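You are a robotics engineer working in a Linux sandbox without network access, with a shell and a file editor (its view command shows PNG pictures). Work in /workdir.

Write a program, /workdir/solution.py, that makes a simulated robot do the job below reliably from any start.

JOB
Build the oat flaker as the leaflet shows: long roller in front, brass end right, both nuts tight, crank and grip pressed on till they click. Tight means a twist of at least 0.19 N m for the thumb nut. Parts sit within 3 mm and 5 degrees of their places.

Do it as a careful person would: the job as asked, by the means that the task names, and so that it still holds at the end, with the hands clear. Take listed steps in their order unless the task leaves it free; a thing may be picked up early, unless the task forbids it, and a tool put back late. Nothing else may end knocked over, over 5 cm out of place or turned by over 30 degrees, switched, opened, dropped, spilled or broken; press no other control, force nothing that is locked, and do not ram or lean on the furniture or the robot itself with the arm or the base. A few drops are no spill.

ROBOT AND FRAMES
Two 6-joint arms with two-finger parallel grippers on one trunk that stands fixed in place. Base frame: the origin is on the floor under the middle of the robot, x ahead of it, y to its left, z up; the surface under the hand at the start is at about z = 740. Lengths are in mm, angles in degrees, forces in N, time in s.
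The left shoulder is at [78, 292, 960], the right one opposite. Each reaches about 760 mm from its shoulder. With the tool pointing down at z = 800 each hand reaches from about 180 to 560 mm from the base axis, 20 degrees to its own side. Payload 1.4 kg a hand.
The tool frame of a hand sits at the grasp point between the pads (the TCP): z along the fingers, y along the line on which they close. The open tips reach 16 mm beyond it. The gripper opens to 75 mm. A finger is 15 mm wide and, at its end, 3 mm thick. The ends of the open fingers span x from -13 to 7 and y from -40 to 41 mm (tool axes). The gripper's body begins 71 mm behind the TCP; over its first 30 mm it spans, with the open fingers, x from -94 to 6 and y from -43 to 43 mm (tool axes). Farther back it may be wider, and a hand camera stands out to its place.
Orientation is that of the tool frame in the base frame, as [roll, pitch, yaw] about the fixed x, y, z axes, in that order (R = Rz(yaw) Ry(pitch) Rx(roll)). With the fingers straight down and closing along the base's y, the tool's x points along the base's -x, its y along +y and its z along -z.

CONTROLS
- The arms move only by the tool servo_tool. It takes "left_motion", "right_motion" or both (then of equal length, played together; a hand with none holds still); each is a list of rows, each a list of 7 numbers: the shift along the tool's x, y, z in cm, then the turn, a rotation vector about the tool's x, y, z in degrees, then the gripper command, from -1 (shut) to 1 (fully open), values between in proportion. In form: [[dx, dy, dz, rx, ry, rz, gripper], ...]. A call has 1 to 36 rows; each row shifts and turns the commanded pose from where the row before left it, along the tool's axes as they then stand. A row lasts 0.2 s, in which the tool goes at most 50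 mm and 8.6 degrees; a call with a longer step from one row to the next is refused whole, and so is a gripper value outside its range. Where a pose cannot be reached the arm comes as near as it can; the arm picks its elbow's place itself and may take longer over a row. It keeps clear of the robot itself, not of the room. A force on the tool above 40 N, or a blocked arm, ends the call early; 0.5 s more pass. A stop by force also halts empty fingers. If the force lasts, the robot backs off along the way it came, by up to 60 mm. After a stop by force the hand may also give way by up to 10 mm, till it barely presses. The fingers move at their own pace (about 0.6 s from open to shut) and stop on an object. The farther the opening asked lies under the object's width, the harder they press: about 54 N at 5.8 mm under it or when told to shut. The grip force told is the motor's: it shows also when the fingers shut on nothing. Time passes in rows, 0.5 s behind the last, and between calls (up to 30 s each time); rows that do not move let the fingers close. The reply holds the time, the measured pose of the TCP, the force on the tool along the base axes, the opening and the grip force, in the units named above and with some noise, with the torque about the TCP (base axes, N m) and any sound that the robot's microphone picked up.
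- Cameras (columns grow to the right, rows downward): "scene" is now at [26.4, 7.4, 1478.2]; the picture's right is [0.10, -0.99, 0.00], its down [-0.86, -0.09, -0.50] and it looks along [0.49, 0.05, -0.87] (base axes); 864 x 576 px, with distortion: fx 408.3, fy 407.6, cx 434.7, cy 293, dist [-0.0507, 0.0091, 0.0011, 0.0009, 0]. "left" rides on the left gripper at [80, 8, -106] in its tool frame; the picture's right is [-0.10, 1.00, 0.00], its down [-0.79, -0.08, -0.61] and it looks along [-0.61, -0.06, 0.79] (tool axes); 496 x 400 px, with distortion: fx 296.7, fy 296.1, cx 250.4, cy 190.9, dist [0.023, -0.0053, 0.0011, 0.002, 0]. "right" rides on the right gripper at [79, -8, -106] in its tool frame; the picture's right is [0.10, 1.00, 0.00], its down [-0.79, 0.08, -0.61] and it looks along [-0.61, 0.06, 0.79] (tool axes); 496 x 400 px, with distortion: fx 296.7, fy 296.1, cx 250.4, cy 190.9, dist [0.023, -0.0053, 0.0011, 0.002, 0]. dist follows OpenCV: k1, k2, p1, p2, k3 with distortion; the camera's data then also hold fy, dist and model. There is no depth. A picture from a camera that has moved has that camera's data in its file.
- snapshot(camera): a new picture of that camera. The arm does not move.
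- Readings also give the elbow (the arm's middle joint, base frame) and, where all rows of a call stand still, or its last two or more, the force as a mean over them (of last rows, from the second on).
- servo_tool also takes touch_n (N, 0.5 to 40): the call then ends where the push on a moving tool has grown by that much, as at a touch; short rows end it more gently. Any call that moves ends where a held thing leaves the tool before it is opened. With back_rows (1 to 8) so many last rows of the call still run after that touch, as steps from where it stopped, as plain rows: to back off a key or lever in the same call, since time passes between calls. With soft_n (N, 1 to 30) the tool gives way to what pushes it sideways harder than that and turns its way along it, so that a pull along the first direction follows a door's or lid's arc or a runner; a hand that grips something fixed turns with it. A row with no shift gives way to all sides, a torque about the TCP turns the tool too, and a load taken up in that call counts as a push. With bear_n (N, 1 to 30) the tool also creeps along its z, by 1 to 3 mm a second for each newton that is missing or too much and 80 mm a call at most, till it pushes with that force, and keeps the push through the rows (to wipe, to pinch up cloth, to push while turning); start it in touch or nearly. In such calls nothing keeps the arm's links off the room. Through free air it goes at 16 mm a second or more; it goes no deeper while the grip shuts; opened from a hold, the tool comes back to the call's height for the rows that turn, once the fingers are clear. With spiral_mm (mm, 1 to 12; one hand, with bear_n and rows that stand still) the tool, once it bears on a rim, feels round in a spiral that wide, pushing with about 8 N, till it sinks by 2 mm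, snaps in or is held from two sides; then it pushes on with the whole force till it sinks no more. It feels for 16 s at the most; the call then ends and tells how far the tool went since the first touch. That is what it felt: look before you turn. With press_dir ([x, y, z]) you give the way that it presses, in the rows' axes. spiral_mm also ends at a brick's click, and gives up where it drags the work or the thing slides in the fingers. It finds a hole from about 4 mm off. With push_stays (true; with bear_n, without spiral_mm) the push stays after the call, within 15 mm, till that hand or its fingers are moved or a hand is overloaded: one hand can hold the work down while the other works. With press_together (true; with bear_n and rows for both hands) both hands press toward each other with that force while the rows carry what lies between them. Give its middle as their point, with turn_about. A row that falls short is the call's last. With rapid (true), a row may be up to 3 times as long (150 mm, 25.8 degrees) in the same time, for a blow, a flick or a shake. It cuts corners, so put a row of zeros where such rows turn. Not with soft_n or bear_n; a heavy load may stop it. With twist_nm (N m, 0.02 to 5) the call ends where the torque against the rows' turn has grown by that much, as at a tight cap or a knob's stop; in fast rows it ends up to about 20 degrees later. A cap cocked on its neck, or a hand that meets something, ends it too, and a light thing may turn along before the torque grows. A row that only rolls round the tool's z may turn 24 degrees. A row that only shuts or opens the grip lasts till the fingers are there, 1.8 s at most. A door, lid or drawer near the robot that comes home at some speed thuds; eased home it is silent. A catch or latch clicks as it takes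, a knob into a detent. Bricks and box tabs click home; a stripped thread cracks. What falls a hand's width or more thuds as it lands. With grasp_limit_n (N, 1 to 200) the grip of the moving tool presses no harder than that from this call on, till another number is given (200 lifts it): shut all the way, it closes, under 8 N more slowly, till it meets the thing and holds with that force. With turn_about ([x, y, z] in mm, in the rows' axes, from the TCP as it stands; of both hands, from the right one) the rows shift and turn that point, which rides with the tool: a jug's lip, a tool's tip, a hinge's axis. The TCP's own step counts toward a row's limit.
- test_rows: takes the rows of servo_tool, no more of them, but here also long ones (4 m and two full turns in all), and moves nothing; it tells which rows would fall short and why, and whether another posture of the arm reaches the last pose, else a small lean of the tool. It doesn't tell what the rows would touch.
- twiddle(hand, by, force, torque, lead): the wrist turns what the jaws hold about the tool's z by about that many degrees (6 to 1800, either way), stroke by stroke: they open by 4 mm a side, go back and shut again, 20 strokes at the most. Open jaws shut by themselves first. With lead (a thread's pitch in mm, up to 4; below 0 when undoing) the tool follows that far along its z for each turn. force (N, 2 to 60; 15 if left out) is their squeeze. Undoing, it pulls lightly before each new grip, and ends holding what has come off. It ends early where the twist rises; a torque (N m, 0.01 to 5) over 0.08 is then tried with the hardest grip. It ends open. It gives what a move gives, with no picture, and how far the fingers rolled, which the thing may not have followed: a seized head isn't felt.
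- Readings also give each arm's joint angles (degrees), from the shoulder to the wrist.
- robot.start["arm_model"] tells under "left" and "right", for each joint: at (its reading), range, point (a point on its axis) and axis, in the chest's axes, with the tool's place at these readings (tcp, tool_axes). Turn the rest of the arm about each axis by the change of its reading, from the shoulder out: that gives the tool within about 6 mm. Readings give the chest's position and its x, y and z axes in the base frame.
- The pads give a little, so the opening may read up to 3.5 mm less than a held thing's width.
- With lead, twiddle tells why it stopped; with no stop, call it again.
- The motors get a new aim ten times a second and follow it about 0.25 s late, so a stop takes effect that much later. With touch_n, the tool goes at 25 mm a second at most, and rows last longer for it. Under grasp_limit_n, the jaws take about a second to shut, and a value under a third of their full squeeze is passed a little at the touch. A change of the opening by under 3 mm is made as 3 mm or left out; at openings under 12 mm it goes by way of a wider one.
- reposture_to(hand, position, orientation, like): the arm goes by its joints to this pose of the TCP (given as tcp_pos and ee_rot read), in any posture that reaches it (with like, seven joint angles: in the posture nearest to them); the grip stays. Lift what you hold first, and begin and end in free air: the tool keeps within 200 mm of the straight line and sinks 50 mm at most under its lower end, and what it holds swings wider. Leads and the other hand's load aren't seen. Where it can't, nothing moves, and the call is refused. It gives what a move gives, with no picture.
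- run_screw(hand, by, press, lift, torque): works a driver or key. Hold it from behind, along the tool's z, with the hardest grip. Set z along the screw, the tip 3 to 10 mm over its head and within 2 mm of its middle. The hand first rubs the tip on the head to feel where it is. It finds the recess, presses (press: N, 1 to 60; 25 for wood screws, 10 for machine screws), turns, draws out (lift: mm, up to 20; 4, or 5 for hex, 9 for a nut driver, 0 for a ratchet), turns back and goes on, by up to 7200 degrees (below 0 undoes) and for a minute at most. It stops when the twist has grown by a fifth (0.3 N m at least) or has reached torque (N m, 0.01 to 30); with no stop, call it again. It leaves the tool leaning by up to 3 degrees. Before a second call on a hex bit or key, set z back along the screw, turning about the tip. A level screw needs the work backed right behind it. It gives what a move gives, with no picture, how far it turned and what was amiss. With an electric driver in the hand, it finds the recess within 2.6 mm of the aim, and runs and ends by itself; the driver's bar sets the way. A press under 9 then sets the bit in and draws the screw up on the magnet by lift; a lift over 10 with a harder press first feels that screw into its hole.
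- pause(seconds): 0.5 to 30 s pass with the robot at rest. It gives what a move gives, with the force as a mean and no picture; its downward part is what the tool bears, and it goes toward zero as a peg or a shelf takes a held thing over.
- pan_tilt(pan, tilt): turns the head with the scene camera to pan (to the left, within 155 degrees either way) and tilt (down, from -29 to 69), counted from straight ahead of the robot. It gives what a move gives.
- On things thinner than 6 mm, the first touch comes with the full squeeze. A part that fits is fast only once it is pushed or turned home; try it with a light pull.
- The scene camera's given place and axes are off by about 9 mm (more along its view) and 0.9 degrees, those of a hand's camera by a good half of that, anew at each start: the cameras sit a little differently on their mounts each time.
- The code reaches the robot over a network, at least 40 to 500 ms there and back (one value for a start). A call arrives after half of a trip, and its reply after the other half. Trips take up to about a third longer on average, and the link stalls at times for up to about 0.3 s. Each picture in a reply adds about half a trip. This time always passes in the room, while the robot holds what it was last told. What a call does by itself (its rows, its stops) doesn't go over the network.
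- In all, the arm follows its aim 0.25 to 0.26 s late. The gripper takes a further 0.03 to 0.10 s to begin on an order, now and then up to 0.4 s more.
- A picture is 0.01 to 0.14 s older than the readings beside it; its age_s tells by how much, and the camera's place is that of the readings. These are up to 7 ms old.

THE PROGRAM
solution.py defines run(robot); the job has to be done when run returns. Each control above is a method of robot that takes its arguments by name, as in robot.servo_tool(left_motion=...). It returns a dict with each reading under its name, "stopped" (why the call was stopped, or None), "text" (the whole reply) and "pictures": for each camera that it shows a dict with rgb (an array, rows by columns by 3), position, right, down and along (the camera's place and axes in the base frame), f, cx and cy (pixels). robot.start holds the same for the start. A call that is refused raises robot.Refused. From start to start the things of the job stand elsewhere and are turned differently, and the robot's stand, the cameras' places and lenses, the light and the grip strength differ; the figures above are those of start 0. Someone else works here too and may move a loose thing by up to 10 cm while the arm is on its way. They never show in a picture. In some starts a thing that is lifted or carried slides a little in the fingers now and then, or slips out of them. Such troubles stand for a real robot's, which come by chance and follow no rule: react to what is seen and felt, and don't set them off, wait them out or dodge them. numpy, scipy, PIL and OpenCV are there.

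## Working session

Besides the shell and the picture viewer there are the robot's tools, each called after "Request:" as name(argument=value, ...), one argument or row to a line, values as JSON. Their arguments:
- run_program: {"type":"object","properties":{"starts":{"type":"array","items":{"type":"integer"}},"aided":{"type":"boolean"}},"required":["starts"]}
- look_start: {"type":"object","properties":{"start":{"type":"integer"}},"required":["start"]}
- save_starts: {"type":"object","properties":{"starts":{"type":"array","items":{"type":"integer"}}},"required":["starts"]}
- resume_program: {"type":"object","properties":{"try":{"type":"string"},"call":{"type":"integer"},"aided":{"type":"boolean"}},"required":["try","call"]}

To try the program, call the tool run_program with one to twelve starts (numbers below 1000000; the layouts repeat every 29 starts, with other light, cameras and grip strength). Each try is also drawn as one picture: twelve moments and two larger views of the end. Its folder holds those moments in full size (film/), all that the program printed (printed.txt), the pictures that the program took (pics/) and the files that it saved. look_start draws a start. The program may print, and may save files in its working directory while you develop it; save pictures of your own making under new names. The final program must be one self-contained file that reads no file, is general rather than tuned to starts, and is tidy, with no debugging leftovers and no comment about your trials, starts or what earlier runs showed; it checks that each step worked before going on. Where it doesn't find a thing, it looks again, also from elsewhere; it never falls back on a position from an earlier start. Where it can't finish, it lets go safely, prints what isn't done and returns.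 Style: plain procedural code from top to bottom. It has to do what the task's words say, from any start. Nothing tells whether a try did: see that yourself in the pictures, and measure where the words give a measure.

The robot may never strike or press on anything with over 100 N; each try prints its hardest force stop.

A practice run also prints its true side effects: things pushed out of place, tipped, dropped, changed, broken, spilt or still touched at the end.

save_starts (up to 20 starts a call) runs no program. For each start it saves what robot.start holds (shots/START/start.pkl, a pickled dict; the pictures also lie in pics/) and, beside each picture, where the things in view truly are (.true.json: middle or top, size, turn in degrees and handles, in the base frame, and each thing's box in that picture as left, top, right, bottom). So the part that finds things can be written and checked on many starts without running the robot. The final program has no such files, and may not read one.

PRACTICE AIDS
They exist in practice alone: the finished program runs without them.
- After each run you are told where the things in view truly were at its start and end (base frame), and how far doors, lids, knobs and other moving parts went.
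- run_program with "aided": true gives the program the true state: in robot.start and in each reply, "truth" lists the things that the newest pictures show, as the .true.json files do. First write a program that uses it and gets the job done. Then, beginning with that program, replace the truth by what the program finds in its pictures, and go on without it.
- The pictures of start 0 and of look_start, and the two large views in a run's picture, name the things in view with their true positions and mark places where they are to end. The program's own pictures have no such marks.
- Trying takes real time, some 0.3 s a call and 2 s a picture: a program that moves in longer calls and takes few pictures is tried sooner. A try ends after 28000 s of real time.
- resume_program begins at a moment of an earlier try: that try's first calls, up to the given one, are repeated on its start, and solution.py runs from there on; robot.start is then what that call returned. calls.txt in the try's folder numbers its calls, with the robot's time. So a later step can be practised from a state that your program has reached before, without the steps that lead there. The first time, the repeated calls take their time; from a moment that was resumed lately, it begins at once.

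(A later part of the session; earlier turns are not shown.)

Request:
run_program(
  starts=[87,88,93,96,98,99,107,108,109,110,112,113],
  aided=false,
)

```text
start 87: the program ran to its end; ended at 2218 s after 938 calls; force stops 0; side effects: none; picture: runs/024_start87/film.png
truly, at the start (base frame, mm): flaker base middle [518.0, 130.0, 815.0], turned -93.0 degrees; flaker cheek middle [567.0, 280.0, 792.0], turned -74.0 degrees; bearing keeper middle [621.0, 536.0, 752.0], turned 29.0 degrees; bronze bearing middle [356.0, 242.0, 755.0], turned 10.0 degrees; bronze bearing middle [289.0, 181.0, 755.0], turned 7.0 degrees; flaker cheek middle [520.0, 399.0, 792.0], turned -123.0 degrees; bearing keeper middle [469.0, 569.0, 752.0], turned 37.0 degrees; bronze bearing middle [309.0, 46.0, 755.0], turned 145.0 degrees; bronze bearing middle [402.0, 216.0, 755.0], turned 19.0 degrees; long roller middle [359.0, 359.0, 768.0], turned 179.0 degrees; short roller middle [429.0, 371.0, 768.0], turned 179.0 degrees; flaker deck middle [545.0, -72.0, 744.0], turned -90.0 degrees; flaker hopper middle [548.0, -241.0, 784.0], turned -149.0 degrees; flaker hopper lid middle [389.0, -270.0, 757.0], turned 113.0 degrees; flake box middle [389.0, -135.0, 762.0], turned 80.0 degrees; thumb nut middle [361.0, 131.0, 748.0], turned -62.0 degrees
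truly, at the end (base frame, mm): flaker base middle [414.0, 96.0, 815.0], turned -95.0 degrees; flaker cheek middle [417.0, 141.0, 806.0], turned -95.0 degrees; bearing keeper middle [410.0, 50.0, 858.0], turned 85.0 degrees; flaker cheek middle [410.0, 51.0, 806.0], turned -95.0 degrees; bearing keeper middle [418.0, 141.0, 858.0], turned 85.0 degrees; bronze bearing middle [391.0, 53.0, 844.0], turned 85.0 degrees; bronze bearing middle [399.0, 143.0, 844.0], turned 85.0 degrees; long roller middle [394.0, 86.0, 841.0], turned 175.0 degrees; short roller middle [432.0, 96.0, 841.0], turned 175.0 degrees; flaker deck middle [414.0, 96.0, 875.0], turned -94.0 degrees; flaker hopper middle [414.0, 96.0, 915.0], turned -94.0 degrees; flaker hopper lid middle [413.0, 96.0, 969.0], turned 86.0 degrees; flake box middle [405.0, 96.0, 782.0], turned -95.0 degrees; thumb nut middle [410.0, 51.0, 887.0], turned -16.0 degrees; crank arm middle [385.0, 0.0, 811.0], turned 174.0 degrees; crank grip middle [383.0, -21.0, 779.0], turned 175.0 degrees
done
last step done 18 calls 938 real 4009 cpu 188 sim 2218

start 88: the program ran to its end; ended at 2579 s after 1033 calls; force stops 0; side effects: none; picture: runs/024_start88/film.png
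truly, at the start (base frame, mm): flaker base middle [527.0, 81.0, 815.0], turned -92.0 degrees; flaker cheek middle [564.0, 213.0, 792.0], turned -88.0 degrees; bearing keeper middle [710.0, 431.0, 752.0], turned 138.0 degrees; bronze bearing middle [473.0, 227.0, 755.0], turned 40.0 degrees; bronze bearing middle [355.0, 204.0, 755.0], turned 157.0 degrees; flaker cheek middle [566.0, 291.0, 792.0], turned -63.0 degrees; bearing keeper middle [578.0, 463.0, 752.0], turned 42.0 degrees; bronze bearing middle [363.0, 63.0, 755.0], turned 137.0 degrees; bronze bearing middle [377.0, -42.0, 755.0], turned 4.0 degrees; long roller middle [353.0, 321.0, 768.0], turned -175.0 degrees; short roller middle [421.0, 340.0, 768.0], turned -175.0 degrees; flaker deck middle [584.0, -134.0, 744.0], turned -82.0 degrees; flaker hopper middle [563.0, -275.0, 784.0], turned -101.0 degrees; flaker hopper lid middle [428.0, -293.0, 757.0], turned -25.0 degrees; flake box middle [430.0, -161.0, 762.0], turned -92.0 degrees; thumb nut middle [370.0, -2.0, 748.0], turned -91.0 degrees
truly, at the end (base frame, mm): flaker base middle [394.0, 45.0, 815.0], turned -91.0 degrees; flaker cheek middle [395.0, 90.0, 806.0], turned -91.0 degrees; bearing keeper middle [393.0, -1.0, 858.0], turned 89.0 degrees; flaker cheek middle [393.0, 0.0, 806.0], turned -91.0 degrees; bearing keeper middle [395.0, 89.0, 858.0], turned 89.0 degrees; bronze bearing middle [376.0, 91.0, 844.0], turned 89.0 degrees; bronze bearing middle [374.0, 0.0, 844.0], turned -91.0 degrees; long roller middle [375.0, 34.0, 841.0], turned 179.0 degrees; short roller middle [412.0, 46.0, 841.0], turned -2.0 degrees; flaker deck middle [394.0, 45.0, 875.0], turned -92.0 degrees; flaker hopper middle [395.0, 46.0, 915.0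], turned -92.0 degrees; flaker hopper lid middle [394.0, 45.0, 969.0], turned -92.0 degrees; flake box middle [386.0, 44.0, 782.0], turned -91.0 degrees; thumb nut middle [395.0, 90.0, 887.0], turned -85.0 degrees; thumb nut middle [393.0, 0.0, 887.0], turned -123.0 degrees; crank arm middle [373.0, -53.0, 811.0], turned 25.0 degrees
keeper: the keeper 2 would not go in
done
last step done 18 calls 1033 real 4734 cpu 210 sim 2578

start 93: the program ran to its end; ended at 2527 s after 1076 calls; force stops 0; side effects: none; picture: runs/024_start93/film.png
truly, at the start (base frame, mm): flaker base middle [527.0, 138.0, 815.0], turned -89.0 degrees; flaker cheek middle [618.0, 265.0, 792.0], turned -96.0 degrees; bearing keeper middle [565.0, 326.0, 752.0], turned 76.0 degrees; bronze bearing middle [412.0, 166.0, 755.0], turned 130.0 degrees; bronze bearing middle [642.0, 73.0, 755.0], turned -120.0 degrees; flaker cheek middle [591.0, 410.0, 792.0], turned -74.0 degrees; bearing keeper middle [387.0, 497.0, 752.0], turned 48.0 degrees; bronze bearing middle [351.0, -5.0, 755.0], turned -177.0 degrees; bronze bearing middle [323.0, 242.0, 755.0], turned 49.0 degrees; long roller middle [401.0, 329.0, 768.0], turned -180.0 degrees; short roller middle [471.0, 343.0, 768.0], turned -180.0 degrees; flaker deck middle [631.0, -43.0, 744.0], turned -93.0 degrees; flaker hopper middle [701.0, -201.0, 784.0], turned -49.0 degrees; flaker hopper lid middle [501.0, -246.0, 757.0], turned -79.0 degrees; flake box middle [456.0, -126.0, 762.0], turned -95.0 degrees; thumb nut middle [378.0, 107.0, 748.0], turned 39.0 degrees
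truly, at the end (base frame, mm): flaker base middle [406.0, 72.0, 815.0], turned -94.0 degrees; flaker cheek middle [409.0, 117.0, 806.0], turned -94.0 degrees; bearing keeper middle [409.0, 117.0, 858.0], turned 86.0 degrees; bronze bearing middle [391.0, 119.0, 844.0], turned 86.0 degrees; flaker cheek middle [402.0, 27.0, 806.0], turned -94.0 degrees; bearing keeper middle [402.0, 27.0, 858.0], turned 86.0 degrees; bronze bearing middle [384.0, 29.0, 844.0], turned -95.0 degrees; long roller middle [387.0, 63.0, 841.0], turned 175.0 degrees; short roller middle [424.0, 72.0, 841.0], turned -5.0 degrees; flaker deck middle [406.0, 73.0, 875.0], turned -94.0 degrees; flaker hopper middle [406.0, 73.0, 915.0], turned -94.0 degrees; flaker hopper lid middle [406.0, 74.0, 969.0], turned -94.0 degrees; flake box middle [397.0, 74.0, 782.0], turned -94.0 degrees; thumb nut middle [403.0, 27.0, 887.0], turned 143.0 degrees; thumb nut middle [409.0, 117.0, 887.0], turned -150.0 degrees; crank arm middle [378.0, -24.0, 811.0], turned 175.0 degrees
cheek: the left hand met something
cheek: the left hand met something
cheek: the left hand met something
cheek: the left hand met something
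cheek: the left hand met something
cheek: the left hand met something
cheek: the left hand met something
cheek: the left hand met something
cheek: the left hand met something
bearing: stopped in row 5 (left hand): the held thing left the tool; the commanded pose is now the measured one
bearing: the bearing 3 was not where it had been seen
done
last step done 18 calls 1076 real 4470 cpu 217 sim 2526

start 96: the program ran to its end; ended at 2537 s after 985 calls; force stops 0; side effects: none; picture: runs/024_start96/film.png
truly, at the start (base frame, mm): flaker base middle [525.0, 50.0, 815.0], turned -90.0 degrees; flaker cheek middle [536.0, 194.0, 792.0], turned -78.0 degrees; bearing keeper middle [731.0, 307.0, 752.0], turned 60.0 degrees; bronze bearing middle [473.0, -80.0, 755.0], turned -154.0 degrees; bronze bearing middle [390.0, 159.0, 755.0], turned -37.0 degrees; flaker cheek middle [564.0, 266.0, 792.0], turned -88.0 degrees; bearing keeper middle [623.0, 450.0, 752.0], turned 3.0 degrees; bronze bearing middle [338.0, 172.0, 755.0], turned -46.0 degrees; bronze bearing middle [630.0, 99.0, 755.0], turned -120.0 degrees; long roller middle [381.0, 307.0, 768.0], turned 180.0 degrees; short roller middle [451.0, 320.0, 768.0], turned 180.0 degrees; flaker deck middle [594.0, -122.0, 744.0], turned -95.0 degrees; flaker hopper middle [681.0, -314.0, 784.0], turned -21.0 degrees; flaker hopper lid middle [512.0, -339.0, 757.0], turned -78.0 degrees; flake box middle [437.0, -191.0, 762.0], turned 105.0 degrees; thumb nut middle [374.0, 71.0, 748.0], turned -117.0 degrees
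truly, at the end (base frame, mm): flaker base middle [392.0, 41.0, 815.0], turned -92.0 degrees; flaker cheek middle [393.0, 86.0, 806.0], turned -92.0 degrees; bearing keeper middle [393.0, 86.0, 858.0], turned 88.0 degrees; bronze bearing middle [372.0, -4.0, 844.0], turned -92.0 degrees; flaker cheek middle [390.0, -4.0, 806.0], turned -92.0 degrees; bearing keeper middle [390.0, -4.0, 858.0], turned -92.0 degrees; bronze bearing middle [375.0, 87.0, 844.0], turned -92.0 degrees; long roller middle [373.0, 30.0, 841.0], turned 178.0 degrees; short roller middle [410.0, 40.0, 841.0], turned -2.0 degrees; flaker deck middle [392.0, 41.0, 875.0], turned -92.0 degrees; flaker hopper middle [392.0, 40.0, 915.0], turned 88.0 degrees; flaker hopper lid middle [392.0, 40.0, 969.0], turned -92.0 degrees; flake box middle [383.0, 40.0, 782.0], turned -92.0 degrees; thumb nut middle [390.0, -4.0, 887.0], turned 179.0 degrees; crank arm middle [370.0, -57.0, 811.0], turned 175.0 degrees; crank grip middle [370.0, -77.0, 779.0], turned 178.0 degrees
done
last step done 18 calls 985 real 4343 cpu 208 sim 2537

start 98: the program ran to its end; ended at 2395 s after 938 calls; force stops 0; side effects: none; picture: runs/024_start98/film.png
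truly, at the start (base frame, mm): flaker base middle [464.0, 74.0, 815.0], turned -101.0 degrees; flaker cheek middle [520.0, 224.0, 792.0], turned -91.0 degrees; bearing keeper middle [597.0, 442.0, 752.0], turned 157.0 degrees; bronze bearing middle [270.0, -63.0, 755.0], turned 176.0 degrees; bronze bearing middle [444.0, 371.0, 755.0], turned 103.0 degrees; flaker cheek middle [589.0, 269.0, 792.0], turned -86.0 degrees; bearing keeper middle [290.0, 154.0, 752.0], turned 21.0 degrees; bronze bearing middle [581.0, 156.0, 755.0], turned 105.0 degrees; bronze bearing middle [431.0, 240.0, 755.0], turned -75.0 degrees; long roller middle [301.0, 318.0, 768.0], turned -172.0 degrees; short roller middle [368.0, 341.0, 768.0], turned -172.0 degrees; flaker deck middle [509.0, -122.0, 744.0], turned -64.0 degrees; flaker hopper middle [617.0, -276.0, 784.0], turned -89.0 degrees; flaker hopper lid middle [385.0, -351.0, 757.0], turned 90.0 degrees; flake box middle [329.0, -213.0, 762.0], turned 95.0 degrees; thumb nut middle [305.0, 55.0, 748.0], turned 28.0 degrees
truly, at the end (base frame, mm): flaker base middle [392.0, 57.0, 815.0], turned -94.0 degrees; flaker cheek middle [395.0, 102.0, 806.0], turned -94.0 degrees; bearing keeper middle [395.0, 101.0, 858.0], turned 86.0 degrees; bronze bearing middle [370.0, 13.0, 844.0], turned 86.0 degrees; flaker cheek middle [389.0, 12.0, 806.0], turned -94.0 degrees; bearing keeper middle [389.0, 12.0, 858.0], turned 86.0 degrees; bronze bearing middle [377.0, 103.0, 844.0], turned 86.0 degrees; long roller middle [373.0, 47.0, 841.0], turned 176.0 degrees; short roller middle [410.0, 56.0, 841.0], turned 176.0 degrees; flaker deck middle [392.0, 57.0, 875.0], turned -93.0 degrees; flaker hopper middle [392.0, 57.0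, 915.0], turned -94.0 degrees; flaker hopper lid middle [392.0, 57.0, 969.0], turned 86.0 degrees; flake box middle [383.0, 56.0, 782.0], turned -94.0 degrees; thumb nut middle [389.0, 12.0, 887.0], turned 13.0 degrees; crank arm middle [365.0, -40.0, 811.0], turned 176.0 degrees; crank grip middle [361.0, -60.0, 779.0], turned 176.0 degrees
box: a pose was out of reach
done
last step done 18 calls 938 real 4132 cpu 191 sim 2395

start 99: the program ran to its end; ended at 2953 s after 1197 calls; force stops 0; side effects: none; picture: runs/024_start99/film.png
truly, at the start (base frame, mm): flaker base middle [539.0, 134.0, 815.0], turned -85.0 degrees; flaker cheek middle [609.0, 273.0, 792.0], turned -90.0 degrees; bearing keeper middle [568.0, 427.0, 752.0], turned -117.0 degrees; bronze bearing middle [320.0, -109.0, 755.0], turned -108.0 degrees; bronze bearing middle [411.0, 203.0, 755.0], turned -59.0 degrees; flaker cheek middle [607.0, 308.0, 792.0], turned -92.0 degrees; bearing keeper middle [671.0, 491.0, 752.0], turned 16.0 degrees; bronze bearing middle [423.0, 148.0, 755.0], turned -75.0 degrees; bronze bearing middle [410.0, 37.0, 755.0], turned -176.0 degrees; long roller middle [381.0, 357.0, 768.0], turned 180.0 degrees; short roller middle [451.0, 370.0, 768.0], turned 180.0 degrees; flaker deck middle [570.0, -75.0, 744.0], turned -87.0 degrees; flaker hopper middle [784.0, -189.0, 784.0], turned 151.0 degrees; flaker hopper lid middle [507.0, -309.0, 757.0], turned -109.0 degrees; flake box middle [429.0, -124.0, 762.0], turned -86.0 degrees; thumb nut middle [338.0, 97.0, 748.0], turned -179.0 degrees
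truly, at the end (base frame, mm): flaker base middle [395.0, 40.0, 815.0], turned -92.0 degrees; flaker cheek middle [396.0, 85.0, 806.0], turned -92.0 degrees; bearing keeper middle [397.0, 84.0, 858.0], turned -92.0 degrees; flaker cheek middle [394.0, -5.0, 806.0], turned -92.0 degrees; bearing keeper middle [394.0, -6.0, 858.0], turned -92.0 degrees; bronze bearing middle [378.0, 86.0, 844.0], turned -92.0 degrees; bronze bearing middle [375.0, -5.0, 844.0], turned 88.0 degrees; long roller middle [376.0, 29.0, 841.0], turned 178.0 degrees; short roller middle [414.0, 38.0, 841.0], turned -2.0 degrees; flaker deck middle [395.0, 41.0, 875.0], turned -92.0 degrees; flaker hopper middle [395.0, 40.0, 915.0], turned -92.0 degrees; flaker hopper lid middle [395.0, 41.0, 969.0], turned -92.0 degrees; flake box middle [386.0, 39.0, 782.0], turned -92.0 degrees; thumb nut middle [394.0, -5.0, 887.0], turned 156.0 degrees; crank arm middle [372.0, -58.0, 811.0], turned 178.0 degrees; crank grip middle [369.0, -78.0, 779.0], turned -2.0 degrees
base: stopped in row 7 (right hand): the held thing left the tool; the commanded pose is now the measured one
bearing: a pose was out of reach
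bearing: a pose was out of reach
keeper: the keeper 2 was not where it had been seen
hopper: the hopper has to be taken another way
done
last step done 18 calls 1197 real 4825 cpu 237 sim 2953

start 107: the program ran to its end; ended at 2663 s after 1000 calls; force stops 0; side effects: none; picture: runs/024_start107/film.png
truly, at the start (base frame, mm): flaker base middle [528.0, 51.0, 815.0], turned -92.0 degrees; flaker cheek middle [513.0, 249.0, 792.0], turned -69.0 degrees; bearing keeper middle [590.0, 431.0, 752.0], turned -176.0 degrees; bronze bearing middle [321.0, -119.0, 755.0], turned 162.0 degrees; bronze bearing middle [512.0, 356.0, 755.0], turned -37.0 degrees; flaker cheek middle [543.0, 313.0, 792.0], turned -91.0 degrees; bearing keeper middle [588.0, 559.0, 752.0], turned -105.0 degrees; bronze bearing middle [508.0, 185.0, 755.0], turned 147.0 degrees; bronze bearing middle [342.0, 136.0, 755.0], turned 140.0 degrees; long roller middle [336.0, 349.0, 768.0], turned -177.0 degrees; short roller middle [405.0, 366.0, 768.0], turned -177.0 degrees; flaker deck middle [570.0, -134.0, 744.0], turned 88.0 degrees; flaker hopper middle [614.0, -295.0, 784.0], turned -10.0 degrees; flaker hopper lid middle [458.0, -264.0, 757.0], turned -93.0 degrees; flake box middle [397.0, -93.0, 762.0], turned 179.0 degrees; thumb nut middle [419.0, 91.0, 748.0], turned -101.0 degrees
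truly, at the end (base frame, mm): flaker base middle [406.0, 49.0, 815.0], turned -90.0 degrees; flaker cheek middle [406.0, 94.0, 806.0], turned -91.0 degrees; bearing keeper middle [405.0, 4.0, 858.0], turned 90.0 degrees; bronze bearing middle [387.0, 4.0, 844.0], turned -91.0 degrees; flaker cheek middle [405.0, 4.0, 806.0], turned -91.0 degrees; bearing keeper middle [406.0, 93.0, 858.0], turned -90.0 degrees; bronze bearing middle [388.0, 94.0, 844.0], turned 89.0 degrees; long roller middle [387.0, 38.0, 841.0], turned -1.0 degrees; short roller middle [424.0, 49.0, 841.0], turned 0.0 degrees; flaker deck middle [406.0, 49.0, 875.0], turned 89.0 degrees; flaker hopper middle [406.0, 49.0, 915.0], turned 90.0 degrees; flaker hopper lid middle [406.0, 50.0, 969.0], turned -90.0 degrees; flake box middle [397.0, 48.0, 782.0], turned -90.0 degrees; thumb nut middle [406.0, 94.0, 887.0], turned 156.0 degrees; thumb nut middle [405.0, 4.0, 887.0], turned 154.0 degrees; crank arm middle [387.0, -49.0, 811.0], turned 0.0 degrees
nut: stopped in row 5 (left hand): the held thing left the tool; the commanded pose is now the measured one
nut: stopped in row 4 (right hand): the held thing left the tool; the commanded pose is now the measured one
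done
last step done 18 calls 1000 real 4484 cpu 200 sim 2663

start 108: the program ran to its end; ended at 2364 s after 983 calls; force stops 0; side effects: none; picture: runs/024_start108/film.png
truly, at the start (base frame, mm): flaker base middle [514.0, 108.0, 815.0], turned -102.0 degrees; flaker cheek middle [552.0, 252.0, 792.0], turned -90.0 degrees; bearing keeper middle [490.0, 466.0, 752.0], turned -92.0 degrees; bronze bearing middle [313.0, -55.0, 755.0], turned 41.0 degrees; bronze bearing middle [256.0, 385.0, 755.0], turned 86.0 degrees; flaker cheek middle [584.0, 296.0, 792.0], turned -101.0 degrees; bearing keeper middle [555.0, 393.0, 752.0], turned -44.0 degrees; bronze bearing middle [343.0, 199.0, 755.0], turned -96.0 degrees; bronze bearing middle [493.0, 306.0, 755.0], turned 140.0 degrees; long roller middle [307.0, 361.0, 768.0], turned 179.0 degrees; short roller middle [377.0, 373.0, 768.0], turned 179.0 degrees; flaker deck middle [474.0, -131.0, 744.0], turned -85.0 degrees; flaker hopper lid middle [409.0, -334.0, 757.0], turned 178.0 degrees; flake box middle [325.0, -141.0, 762.0], turned 90.0 degrees; thumb nut middle [293.0, 112.0, 748.0], turned -140.0 degrees; thumb nut middle [308.0, 63.0, 748.0], turned -109.0 degrees
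truly, at the end (base frame, mm): flaker base middle [403.0, 51.0, 815.0], turned -96.0 degrees; flaker cheek middle [408.0, 96.0, 806.0], turned -96.0 degrees; bearing keeper middle [398.0, 6.0, 858.0], turned -96.0 degrees; bronze bearing middle [380.0, 9.0, 844.0], turned 84.0 degrees; flaker cheek middle [399.0, 7.0, 806.0], turned -96.0 degrees; bearing keeper middle [408.0, 96.0, 858.0], turned -96.0 degrees; bronze bearing middle [390.0, 98.0, 844.0], turned 84.0 degrees; long roller middle [384.0, 42.0, 841.0], turned 174.0 degrees; short roller middle [422.0, 50.0, 841.0], turned -6.0 degrees; flaker deck middle [403.0, 52.0, 875.0], turned -96.0 degrees; flaker hopper middle [403.0, 52.0, 915.0], turned -96.0 degrees; flaker hopper lid middle [404.0, 52.0, 969.0], turned -96.0 degrees; flake box middle [394.0, 51.0, 782.0], turned -96.0 degrees; thumb nut middle [398.0, 7.0, 887.0], turned -64.0 degrees; crank arm middle [375.0, -45.0, 811.0], turned -6.0 degrees; crank grip middle [374.0, -65.0, 779.0], turned 174.0 degrees
nut: stopped in row 26 (left hand): the held thing left the tool; the commanded pose is now the measured one
done
last step done 18 calls 983 real 4536 cpu 191 sim 2364

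start 109: the program ran to its end; ended at 2292 s after 944 calls; force stops 0; side effects: none; picture: runs/024_start109/film.png
truly, at the start (base frame, mm): flaker base middle [569.0, 122.0, 815.0], turned -88.0 degrees; flaker cheek middle [624.0, 264.0, 792.0], turned -110.0 degrees; bearing keeper middle [585.0, 389.0, 752.0], turned -93.0 degrees; bronze bearing middle [398.0, 111.0, 755.0], turned 142.0 degrees; bronze bearing middle [340.0, -50.0, 755.0], turned -9.0 degrees; flaker cheek middle [580.0, 338.0, 792.0], turned -89.0 degrees; bearing keeper middle [545.0, 521.0, 752.0], turned -65.0 degrees; bronze bearing middle [364.0, 475.0, 755.0], turned 141.0 degrees; bronze bearing middle [455.0, -34.0, 755.0], turned -15.0 degrees; long roller middle [403.0, 340.0, 768.0], turned 173.0 degrees; short roller middle [474.0, 344.0, 768.0], turned 173.0 degrees; flaker deck middle [596.0, -89.0, 744.0], turned 11.0 degrees; flaker hopper middle [769.0, -212.0, 784.0], turned 164.0 degrees; flaker hopper lid middle [516.0, -247.0, 757.0], turned -96.0 degrees; flake box middle [383.0, -127.0, 762.0], turned 82.0 degrees; thumb nut middle [336.0, 98.0, 748.0], turned -128.0 degrees
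truly, at the end (base frame, mm): flaker base middle [404.0, 94.0, 815.0], turned -88.0 degrees; flaker cheek middle [403.0, 139.0, 806.0], turned -88.0 degrees; bearing keeper middle [403.0, 138.0, 858.0], turned -88.0 degrees; bronze bearing middle [387.0, 48.0, 844.0], turned 92.0 degrees; flaker cheek middle [405.0, 49.0, 806.0], turned -88.0 degrees; bearing keeper middle [405.0, 49.0, 858.0], turned -89.0 degrees; bronze bearing middle [385.0, 139.0, 844.0], turned 92.0 degrees; long roller middle [386.0, 82.0, 841.0], turned 2.0 degrees; short roller middle [423.0, 95.0, 841.0], turned 1.0 degrees; flaker deck middle [404.0, 94.0, 875.0], turned 91.0 degrees; flaker hopper middle [405.0, 94.0, 915.0], turned -89.0 degrees; flaker hopper lid middle [405.0, 95.0, 969.0], turned -89.0 degrees; flake box middle [396.0, 93.0, 782.0], turned -88.0 degrees; thumb nut middle [405.0, 49.0, 887.0], turned -8.0 degrees; thumb nut middle [403.0, 139.0, 887.0], turned -128.0 degrees; crank arm middle [390.0, -5.0, 811.0], turned 2.0 degrees
done
last step done 18 calls 944 real 3914 cpu 199 sim 2292

start 110: the program ran to its end; ended at 3114 s after 1135 calls; force stops 0; side effects: flk hopper on the floor; picture: runs/024_start110/film.png
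truly, at the start (base frame, mm): flaker base middle [569.0, 48.0, 815.0], turned -93.0 degrees; flaker cheek middle [560.0, 201.0, 792.0], turned -108.0 degrees; bearing keeper middle [455.0, 433.0, 752.0], turned 90.0 degrees; bronze bearing middle [337.0, -169.0, 755.0], turned -137.0 degrees; bronze bearing middle [445.0, 18.0, 755.0], turned -135.0 degrees; flaker cheek middle [555.0, 269.0, 792.0], turned -81.0 degrees; bearing keeper middle [640.0, 454.0, 752.0], turned -103.0 degrees; bronze bearing middle [457.0, 190.0, 755.0], turned -167.0 degrees; bronze bearing middle [338.0, 118.0, 755.0], turned 125.0 degrees; long roller middle [381.0, 307.0, 768.0], turned 180.0 degrees; short roller middle [451.0, 320.0, 768.0], turned 180.0 degrees; flaker deck middle [580.0, -140.0, 744.0], turned -91.0 degrees; flaker hopper middle [769.0, -167.0, 784.0], turned 115.0 degrees; flaker hopper lid middle [491.0, -350.0, 757.0], turned 98.0 degrees; flake box middle [436.0, -170.0, 762.0], turned -90.0 degrees; thumb nut middle [378.0, 50.0, 748.0], turned 44.0 degrees
truly, at the end (base frame, mm): flaker base middle [426.0, 45.0, 815.0], turned -93.0 degrees; flaker cheek middle [428.0, 91.0, 806.0], turned -93.0 degrees; bearing keeper middle [428.0, 90.0, 858.0], turned 87.0 degrees; flaker cheek middle [423.0, 0.0, 806.0], turned -93.0 degrees; bearing keeper middle [423.0, 0.0, 858.0], turned -93.0 degrees; long roller middle [407.0, 35.0, 841.0], turned 177.0 degrees; short roller middle [444.0, 45.0, 841.0], turned 177.0 degrees; flaker deck middle [426.0, 46.0, 875.0], turned -93.0 degrees; flaker hopper lid middle [491.0, -350.0, 757.0], turned 98.0 degrees; flake box middle [392.0, -484.0, 762.0], turned -150.0 degrees; thumb nut middle [423.0, 0.0, 887.0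], turned 77.0 degrees; thumb nut middle [428.0, 90.0, 887.0], turned -134.0 degrees; crank arm middle [403.0, -51.0, 811.0], turned -2.0 degrees; crank grip middle [403.0, -72.0, 779.0], turned 177.0 degrees; roller rest middle [412.0, 320.0, 755.0], turned -90.0 degrees
base: the bearing 2 was not where it had been seen
nut: stopped in row 20 (left hand): the held thing left the tool; the commanded pose is now the measured one
hopper: the hopper is not to be seen in its place
hopper: the hopper was not where it had been seen
hopper: the hopper was not where it had been seen
hopper: the fingers missed the hopper
hopper: the hopper was not where it had been seen
hopper: the fingers missed the hopper
hopper: no hopper is to be seen
.py", line 2626, in run
    while left and attempt(robot, left[0][0], do_step, *left[0][1:]):
                   ~~~~~~~^^^^^^^^^^^^^^^^^^^^^^^^^^^^^^^^^^^^^^^^^^
  File "solution.py", line 2605, in attempt
    step(robot, *details)
    ~~~~^^^^^^^^^^^^^^^^^
  File "solution.py", line 2619, in do_step
    step(robot, *details)
    ~~~~^^^^^^^^^^^^^^^^^
  File "solution.py", line 2734, in g
    raise RuntimeError("too many mishaps: %s" % e)
RuntimeError: too many mishaps: no hopper is to be seen

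last step done 15 calls 1135 real 5324 cpu 361 sim 3113

start 112: the program ran to its end; ended at 2232 s after 920 calls; force stops 0; side effects: none; picture: runs/024_start112/film.png
truly, at the start (base frame, mm): flaker base middle [565.0, 113.0, 815.0], turned -74.0 degrees; flaker cheek middle [627.0, 271.0, 792.0], turned -85.0 degrees; bearing keeper middle [609.0, 519.0, 752.0], turned -40.0 degrees; bronze bearing middle [340.0, 234.0, 755.0], turned -32.0 degrees; bronze bearing middle [442.0, 229.0, 755.0], turned -81.0 degrees; flaker cheek middle [568.0, 369.0, 792.0], turned -81.0 degrees; bearing keeper middle [464.0, 549.0, 752.0], turned -52.0 degrees; bronze bearing middle [398.0, 134.0, 755.0], turned 48.0 degrees; bronze bearing middle [467.0, -36.0, 755.0], turned -161.0 degrees; long roller middle [345.0, 377.0, 768.0], turned 177.0 degrees; short roller middle [415.0, 387.0, 768.0], turned 177.0 degrees; flaker deck middle [588.0, -81.0, 744.0], turned -79.0 degrees; flaker hopper middle [606.0, -259.0, 784.0], turned -123.0 degrees; flaker hopper lid middle [449.0, -297.0, 757.0], turned -40.0 degrees; flake box middle [436.0, -148.0, 762.0], turned -100.0 degrees; thumb nut middle [428.0, 36.0, 748.0], turned -68.0 degrees
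truly, at the end (base frame, mm): flaker base middle [411.0, 92.0, 815.0], turned -89.0 degrees; flaker cheek middle [410.0, 137.0, 806.0], turned -89.0 degrees; bearing keeper middle [412.0, 46.0, 858.0], turned -89.0 degrees; bronze bearing middle [392.0, 137.0, 844.0], turned -89.0 degrees; flaker cheek middle [412.0, 47.0, 806.0], turned -89.0 degrees; bearing keeper middle [410.0, 137.0, 858.0], turned -89.0 degrees; bronze bearing middle [394.0, 46.0, 844.0], turned 91.0 degrees; long roller middle [393.0, 80.0, 841.0], turned -179.0 degrees; short roller middle [429.0, 93.0, 841.0], turned 1.0 degrees; flaker deck middle [411.0, 92.0, 875.0], turned -89.0 degrees; flaker hopper middle [411.0, 92.0, 915.0], turned -88.0 degrees; flaker hopper lid middle [410.0, 93.0, 969.0], turned 92.0 degrees; flake box middle [402.0, 91.0, 782.0], turned -89.0 degrees; thumb nut middle [412.0, 47.0, 887.0], turned -140.0 degrees; crank arm middle [394.0, -7.0, 811.0], turned -179.0 degrees; crank grip middle [393.0, -27.0, 779.0], turned -179.0 degrees
done
last step done 18 calls 920 real 3917 cpu 194 sim 2232

start 113: the program ran to its end; ended at 2723 s after 1134 calls; force stops 0; side effects: none; picture: runs/024_start113/film.png
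truly, at the start (base frame, mm): flaker base middle [544.0, 31.0, 815.0], turned -85.0 degrees; flaker cheek middle [480.0, 163.0, 792.0], turned -103.0 degrees; bearing keeper middle [518.0, 515.0, 752.0], turned -98.0 degrees; bronze bearing middle [379.0, 189.0, 755.0], turned -175.0 degrees; bronze bearing middle [335.0, 26.0, 755.0], turned 106.0 degrees; flaker cheek middle [480.0, 256.0, 792.0], turned -100.0 degrees; bearing keeper middle [615.0, 284.0, 752.0], turned -20.0 degrees; bronze bearing middle [326.0, -149.0, 755.0], turned -79.0 degrees; bronze bearing middle [595.0, 188.0, 755.0], turned -88.0 degrees; long roller middle [356.0, 343.0, 768.0], turned -170.0 degrees; short roller middle [422.0, 367.0, 768.0], turned -170.0 degrees; flaker deck middle [583.0, -177.0, 744.0], turned -90.0 degrees; flaker hopper middle [610.0, -361.0, 784.0], turned 140.0 degrees; flaker hopper lid middle [445.0, -372.0, 757.0], turned 2.0 degrees; flake box middle [426.0, -160.0, 762.0], turned -83.0 degrees; thumb nut middle [361.0, 107.0, 748.0], turned 111.0 degrees
truly, at the end (base frame, mm): flaker base middle [418.0, 21.0, 815.0], turned -91.0 degrees; flaker cheek middle [418.0, 66.0, 806.0], turned -91.0 degrees; bearing keeper middle [418.0, 66.0, 858.0], turned -91.0 degrees; bronze bearing middle [398.0, -24.0, 844.0], turned 89.0 degrees; flaker cheek middle [417.0, -24.0, 806.0], turned -91.0 degrees; bearing keeper middle [417.0, -25.0, 858.0], turned -91.0 degrees; bronze bearing middle [400.0, 67.0, 844.0], turned -91.0 degrees; long roller middle [399.0, 10.0, 841.0], turned 179.0 degrees; short roller middle [436.0, 20.0, 841.0], turned -1.0 degrees; flaker deck middle [418.0, 21.0, 875.0], turned -91.0 degrees; flaker hopper middle [418.0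, 20.0, 915.0], turned -91.0 degrees; flaker hopper lid middle [418.0, 20.0, 969.0], turned 89.0 degrees; flake box middle [409.0, 20.0, 782.0], turned -91.0 degrees; thumb nut middle [419.0, 66.0, 887.0], turned 39.0 degrees; thumb nut middle [417.0, -24.0, 887.0], turned 55.0 degrees; crank arm middle [398.0, -77.0, 811.0], turned 0.0 degrees
bearing: stopped in row 1 (left hand): the held thing left the tool; the commanded pose is now the measured one
grip: the grip would not go in
done
last step done 18 calls 1134 real 4867 cpu 232 sim 2723
```

```bash
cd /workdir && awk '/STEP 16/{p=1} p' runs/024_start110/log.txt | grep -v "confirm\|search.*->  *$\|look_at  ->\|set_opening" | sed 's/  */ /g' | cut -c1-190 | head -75
```

```text
 858 2329 ==== STEP 16 hopper
 858 2329 fetch hopper [409. 48. 873.] [ 0. 0. 28.]
 858 2329 common_grasp {..} {..} -> 
 858 2329 move_aside (hopper) ([left g472 open19 cost0.4 way[-22. 1. 39.]],[left g476 open19 cost0.9 way[-11. 1. 44.]],[left g352 open19 cost0.5 way[-22. 1. 39.]],[left g1072 open19 cost0.7 
 858 2329 stopover hopper {..} ([left g472 open19 cost0.4 way[-22. 1. 39.]],[left g476 open19 cost0.9 way[-11. 1. 44.]],[left g352 open19 cost0.5 way[-22. 1. 39.]],[left g1072 open19 cost0.7
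 858 2329 move_aside -> False 
 858 2329 examine hopper
 858 2329 look_at right [ 752. -163. 784.] 267.0 -60.0
 859 2335 travel right [ 581. -208. 838.] 75 -> 
 860 2335 search hopper [ 752. -163. 784.] 35 -> q0.79 c0.78 m0.78 
 860 2335 common_grasp {..} {..} -> 
 860 2335 move_aside (hopper) ([left g472 open19 cost0.4 way[-22. 1. 39.]],[left g476 open19 cost0.9 way[-11. 1. 44.]],[left g352 open19 cost0.5 way[-22. 1. 39.]],[left g1072 open19 cost0.7 
 860 2335 stopover hopper {..} ([left g472 open19 cost0.4 way[-22. 1. 39.]],[left g476 open19 cost0.9 way[-11. 1. 44.]],[left g352 open19 cost0.5 way[-22. 1. 39.]],[left g1072 open19 cost0.7
 860 2335 move_aside -> False 
 860 2335 hand_over hopper ([left g472 open19 cost0.4 way[-22. 1. 39.]],[left g476 open19 cost0.9 way[-11. 1. 44.]],[left g352 open19 cost0.5 way[-22. 1. 39.]],[left g1072 open19 cost0.7 way
 860 2335 meeting hopper {..} ([left g472 open19 cost0.4 way[-22. 1. 39.]],[left g476 open19 cost0.9 way[-11. 1. 44.]],[left g352 open19 cost0.5 way[-22. 1. 39.]],[left g1072 open19 cost0.7 
 860 2335 move_aside (hopper)
 860 2335 stopover hopper {..} () True -> 
 860 2335 move_aside -> False 
 860 2335 uncover hopper
 860 2335 clear {..} [ 752. -163. 740.] hopper
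 860 2335 move_aside (box)
 860 2335 common_grasp {..} {..} -> ([right g350 open20 cost0.3 way[-19. -11. 39.]],[right g350 open20 cost0.6 way[-11. 19. 39.]]) 
 860 2335 stopover box {..} () False -> ([right g350 open20 cost0.3 way[-19. -11. 39.]],[right g350 open20 cost0.6 way[-11. 19. 39.]]) 
 860 2335 take box [right g350 open20 cost0.3 way[-19. -11. 39.]] [ 0. 0. 25.]
 860 2335 reach_for box [right g350 open20 cost0.3 way[-19. -11. 39.]] [-33. -4. 32.]
 861 2340 travel right [ 515. -177. 831.] 19.9 -> 
 861 2340 is_in_place right box
 862 2340 track box True m0.71/q0.72/L1529/s3 m0.72/q0.72/L1529/s0 moved [-1.4 0.7 -0.2 0. -0. 0.1]
 862 2340 is_in_place -> True 
 864 2348 is_in_place right box
 865 2348 track box True m0.68/q0.68/L1764/s2 m0.68/q0.68/L1763/s0 moved [ 0.7 -0.1 -0.1 -0. -0. -0.1]
 865 2348 is_in_place -> True 
 871 2361 track box True m0.64/q0.64/L1833/s0 m0.64/q0.64/L1833/s0 moved [ 0.1 0.2 -0.3 -0.2 -0.1 -0.2]
 871 2361 set_down box [right g350 open20 cost0.6 way[-11. 19. 39.]]
 872 2368 travel right [ 407. -468. 793.] -> 
 873 2368 track box True m0.64/q0.64/L1837/s0 m0.64/q0.64/L1839/s0 moved [ 0. -0.1 0.1 0.1 -0. -0.1]
 877 2379 is_in_place right box
 878 2379 track box True m0.76/q0.76/L1537/s0 m0.75/q0.76/L1537/s0 moved [ 0.1 -0.7 0.3 0. -0.2 0.1]
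 878 2379 is_in_place -> True 
 878 2379 move_aside -> True (3s)
 878 2379 clear -> 1 (3s)
 878 2379 uncover -> True (3s)
 878 2379 common_grasp {..} {..} -> ([right g462 open19 cost3.5 way[-35. -16. 22.]],[right g462 open19 cost1.4 way[-39. 2. 23.]]) 
 878 2379 take hopper [right g462 open19 cost3.5 way[-35. -16. 22.]] [ 0. 0. 25.]
 878 2379 reach_for hopper [right g462 open19 cost3.5 way[-35. -16. 22.]] [46. 11. 87.]
 879 2384 travel right [ 669. -150. 861.] 19.0 -> 
 879 2384 is_in_place right hopper
 880 2384 track hopper True m0.49/q0.84/L1173/s4 m0.51/q0.84/L1172/s1 moved [ 0.8 -1.5 0.1 -0.2 -0.1 0.3]
 880 2384 is_in_place -> True 
 882 2392 is_in_place right hopper
 883 2392 track hopper True m0.27/q0.88/L1084/s6 m0.29/q0.89/L1074/s2 moved [-0.8 1.2 0.3 0.1 -0.1 0.2]
 883 2392 is_in_place -> True 
 889 2405 track hopper True m0.51/q0.72/L859/s8 m0.52/q0.73/L1250/s2 moved [-0.3 11.7 -0. 4.3 -0.5 -1.1]
 889 2405 fetch -> (hopper,[right g462 open19 cost1.4 way[-39. 2. 23.]]) (8s)
 889 2405 insert <hopper>
 890 2413 travel right [407. 96. 990.] -> 
 891 2413 track hopper True m0.13/q0.81/L799/s4 m0.12/q0.83/L1733/s6 moved [-0.2 -0.5 0.3 -0.5 0. -0.2]
 891 2413 track base False m0.00/q0.00/L0/s0 m0.00/q0.00/L0/s0 moved [ 0. -0. -0. 0. -0. 0.]
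 892 2413 track hopper False m0.00/q0.00/L0/s0 m0.00/q0.00/L0/s0 moved [ 0. 0. -0. -0. -0. 0.]
 892 2413 track base True m0.62/q0.62/L383/s0 m0.61/q0.61/L384/s0 moved [-0.4 -0.1 0. -0. 0. -0.1]
 892 2413 inspect <hopper> -> True off [ 2.4 -1.1 32.5] rot [0.9 0.1 0.2] F [-1. -3. -0.] 
 893 2419 slide_in <hopper>
 893 2419 line_up <hopper> 10.5
 895 2422 track hopper True m0.12/q0.78/L860/s1 m0.13/q0.80/L860/s0 moved [-0.1 -0.1 0.1 -0.2 0. -0.1]
 895 2422 track nut 1 True m0.13/q0.74/L82/s0 m0.14/q0.75/L82/s0 moved [ 0.4 0.3 0. -0. 0. -0.1]
 895 2422 inspect <hopper> -> True off [ 0.3 -0.8 8.1] rot [ 0.1 -0.2 0.1] F [-0. 0. -1.] 
 895 2422 line_up -> off [ 0.3 -0.8 8.1] rot [ 0.1 -0.2 0.1] F [-0. 0. -1.] 
 895 2422 slide_on <hopper>
 896 2425 lead <hopper> 7..2 -> off [-0.9 -0.1 5.4] rot [ 0.2 0.2 -0.2] F [ 1. 2. -0.] 
 897 2430 lead <hopper> 4*20 3.5 1.8 0.0 2 -> off [-0. -2.8 1.5] rot [-0.6 -0.1 0.4] F [-2. -6. -1.] 
 898 2432 lead <hopper> 1..-2 -> off [0.4 0.1 1.8] rot [ 0.1 0.2 -0.4] F [-1. -3. -1.] 
 899 2436 lead <hopper> 1*16 3.5 1.8 1.2 1 -> off [-0.6 -1.4 1.4] rot [-0.5 -0.1 -0.4] F [1. 1. 2.] 
 900 2441 lead <hopper> 0*16 5.0 1.8 2.4 1 -> off [-1. -2.3 1.2] rot [-0.5 0. -0.1] F [2. 7. 5.] 
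 902 2442 track hopper True m0.12/q0.81/L829/s2 m0.12/q0.81/L1025/s3 moved [-0.4 -0. 0.4 -0.1 0.3 -0.1]
```

```bash
cd /workdir && awk '/STEP 1 cheek/{p=1} /STEP 3/{p=0} p' runs/024_start93/log.txt | grep -v "confirm\|look_at  ->\|set_opening\|is_in_place\|hunt\|refresh" | sed 's/  */ /g' | cut -c1-170 | head -70
```

```text
 113 281 ==== STEP 1 cheek
 113 281 fetch cheek [413. 112. 753.] [ 0. 0. 158.]
 113 281 common_grasp {..} {..} -> ([left g591 open34 cost0.3 way[-22. 3. 39.]],[left g591 open34 cost0.3 way[-22. 2. 39.]]) 
 113 281 take cheek 2 [left g591 open34 cost0.3 way[-22. 3. 39.]] [ 0. 0. 25.]
 113 281 reach_for cheek 2 [left g591 open34 cost0.3 way[-22. 3. 39.]] [ 0. -5. 67.]
 114 286 travel left [573. 265. 885.] 34.0 -> 
 115 286 track cheek 2 True m0.83/q0.83/L931/s1 m0.83/q0.83/L930/s1 moved [-0.3 0.3 0.1 0.1 0.2 -0.1]
 117 291 track cheek 2 True m0.74/q0.75/L841/s4 m0.75/q0.76/L828/s2 moved [-0.3 -0.1 0.5 0.1 -0.1 0.2]
 123 302 track cheek 2 True m0.74/q0.74/L1072/s0 m0.74/q0.74/L1068/s0 moved [-0. 0.2 0.4 -0.1 -0.1 0.2]
 123 302 fetch -> (cheek 2,[left g591 open34 cost0.3 way[-22. 2. 39.]]) 
 123 302 insert <cheek 2>
 124 308 travel left [409. 112. 978.] -> 
 125 308 track cheek 2 True m0.77/q0.77/L1065/s0 m0.81/q0.83/L871/s5 moved [ 0.2 0.5 -0. 0.1 -0.2 0. ]
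 125 308 track base True m0.69/q0.70/L394/s2 m0.69/q0.69/L398/s0 moved [-0.1 1.1 0.5 0.1 0. 0.2]
 125 308 inspect <cheek 2> -> True off [ -1.4 -2. 157.5] rot [ 0.7 0.5 -0.4] F [-2. 1. -3.] 
 126 312 slide_in <cheek 2>
 126 312 line_up <cheek 2> 140
 128 314 track cheek 2 True m0.78/q0.78/L1066/s0 m0.81/q0.83/L885/s5 moved [ 0. 0.2 -0. 0. -0. 0. ]
 128 314 track base True m0.71/q0.71/L601/s0 m0.71/q0.71/L607/s0 moved [ 0.1 -0.2 0.2 -0. 0. 0.1]
 128 314 inspect <cheek 2> -> True off [ -0.8 -0.2 140.2] rot [ 0.1 -0. -0.2] F [-1. 0. -2.] 
 128 314 line_up -> off [ -0.8 -0.2 140.2] rot [ 0.1 -0. -0.2] F [-1. 0. -2.] 
 128 314 slide_on <cheek 2>
 129 318 lead <cheek 2> 139..131 -> off [ 0.9 2.9 136.4] rot [ 0.7 -0.3 0.1] F [-0. 0. -0.] 
 130 323 lead <cheek 2> 135*20 3.5 1.8 0.0 2 -> off [ -0.8 -1.8 127.9] rot [-1. 0.4 0.4] F [ 3. -2. -0.] 
 131 326 lead <cheek 2> 125..104 -> off [ -0.2 -0. 104.4] rot [-0.2 0.2 -0.3] F [ 3. -1. 0.] 
 132 329 lead <cheek 2> 102..80 -> off [-0.9 0.1 80.2] rot [-0.4 0.2 -0.1] F [ 1. -0. -1.] 
 133 331 lead <cheek 2> 78..56 -> off [-2. 0.1 56.2] rot [-0.5 0.2 -0.1] F [-1. -1. -1.] 
 134 334 lead <cheek 2> 54..32 -> off [-1.7 -0.5 31.7] rot [-0.6 0.2 -0.2] F [-1. 0. -0.] 
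 135 337 lead <cheek 2> 29..8 -> off [-2.1 -1. 7.6] rot [-1.1 0.4 -0.1] F [-1. 1. -0.] 
 136 340 lead <cheek 2> 7..0 -> off [-2. -0.4 1.2] rot [-1. 0.1 -0.1] F [-5. 2. -1.] 
 137 341 slide_on -> True off [-2.3 -0.6 1.3] rot [-1.2 0.1 -0.1] F [-4. -1. -2.] 
 137 341 slide_in -> off [-2.3 -0.6 1.3] rot [-1.2 0.1 -0.1] F [-4. -1. -2.] 
 137 341 insert -> off [-2.3 -0.6 1.3] rot [-1.2 0.1 -0.1] F [-4. -1. -2.] 
 137 341 let_go <cheek 2>
 139 346 check_seated left cheek 2 [-45. 0. 13.] [0. 0. 1.]
 140 346 track base True m0.71/q0.71/L1342/s1 m0.71/q0.71/L1342/s0 moved [-0.2 -0.6 0.3 0. -0.1 -0.2]
 140 346 find_among cheek 2 base ([-45. 0. 13.],[-45. 0. 16.],[-45. 0. 19.],[-45. 0. 25.]) 1..0 -> True 
 140 346 ==== DONE 1 102s
 140 346 recover 
 141 350 travel left [ 220. 520. 1010.] None -> 
 142 350 ==== STEP 2 cheek
 142 350 fetch cheek [406. 22. 754.] [ 0. 0. 158.]
 142 350 common_grasp {..} {..} -> ([left g711 open34 cost0.3 way[-22. -6. 39.]],[left g711 open34 cost0.4 way[-22. 2. 39.]]) 
 142 350 take cheek 1 [left g711 open34 cost0.3 way[-22. -6. 39.]] [ 0. 0. 25.]
 142 350 reach_for cheek 1 [left g711 open34 cost0.3 way[-22. -6. 39.]] [ 0. 5. 67.]
 143 354 travel left [549. 391. 885.] 34.0 -> 
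 144 354 track cheek 1 True m0.75/q0.76/L923/s1 m0.76/q0.76/L923/s1 moved [-0.4 -0.3 -0.3 0. 0.1 -0.2]
 147 362 track cheek 1 True m0.76/q0.77/L814/s3 m0.77/q0.77/L851/s1 moved [ 0.7 0. 0.2 -0.1 -0. 0.2]
 152 370 track cheek 1 True m0.42/q0.65/L1198/s14 m0.57/q0.59/L1046/s10 moved [-0. 4.2 8.8 1.6 -0.3 -0.1]
 152 370 fetch -> (cheek 1,[left g711 open34 cost0.4 way[-22. 2. 39.]]) 
 152 370 insert <cheek 1>
 153 378 travel left [404. 23. 971.] -> 
 154 378 track cheek 1 True m0.57/q0.71/L861/s3 m0.56/q0.69/L901/s2 moved [-0.3 -1.7 3.7 -0.6 0.4 0.2]
 154 378 track cheek 2 True m0.73/q0.74/L355/s1 m0.75/q0.75/L358/s1 moved [-0.2 0.3 -0.1 -0. 0. 0.2]
 154 378 inspect <cheek 1> -> True off [-10.5 -4.3 158.3] rot [ 0.6 1.9 -0. ] F [-6. 6. -4.] 
 155 382 slide_in <cheek 1>
 155 382 line_up <cheek 1> 140
 157 385 track cheek 1 True m0.67/q0.76/L895/s0 m0.65/q0.76/L893/s0 moved [ 0. -0.3 0.4 -0.4 -0. 0. ]
 157 385 track cheek 2 True m0.64/q0.74/L449/s33 m0.74/q0.75/L453/s3 moved [ 3.8 -0.9 -0.3 -0. -0.2 -0.2]
 157 385 inspect <cheek 1> -> True off [-11.4 3.7 141.2] rot [0.8 1.6 0.6] F [1. 2. 0.] 
 159 390 MISHAP the left hand met something
 159 390 recover 
 160 391 put_away left
 160 391 set_down cheek 1 [left g711 open34 cost0.2 way[-19. -11. 39.]]
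 161 398 travel left [449. 614. 820.] -> 
 162 398 track cheek 1 True m0.52/q0.69/L943/s5 m0.54/q0.68/L896/s2 moved [-0. 7. -4.4 5.1 -0.1 -0.2]
 164 405 recover 
 165 407 put_away left
 165 407 set_down cheek 1 [left g711 open34 cost0.2 way[-19. -11. 39.]]
 166 408 travel left [450. 615. 824.] -> 
```

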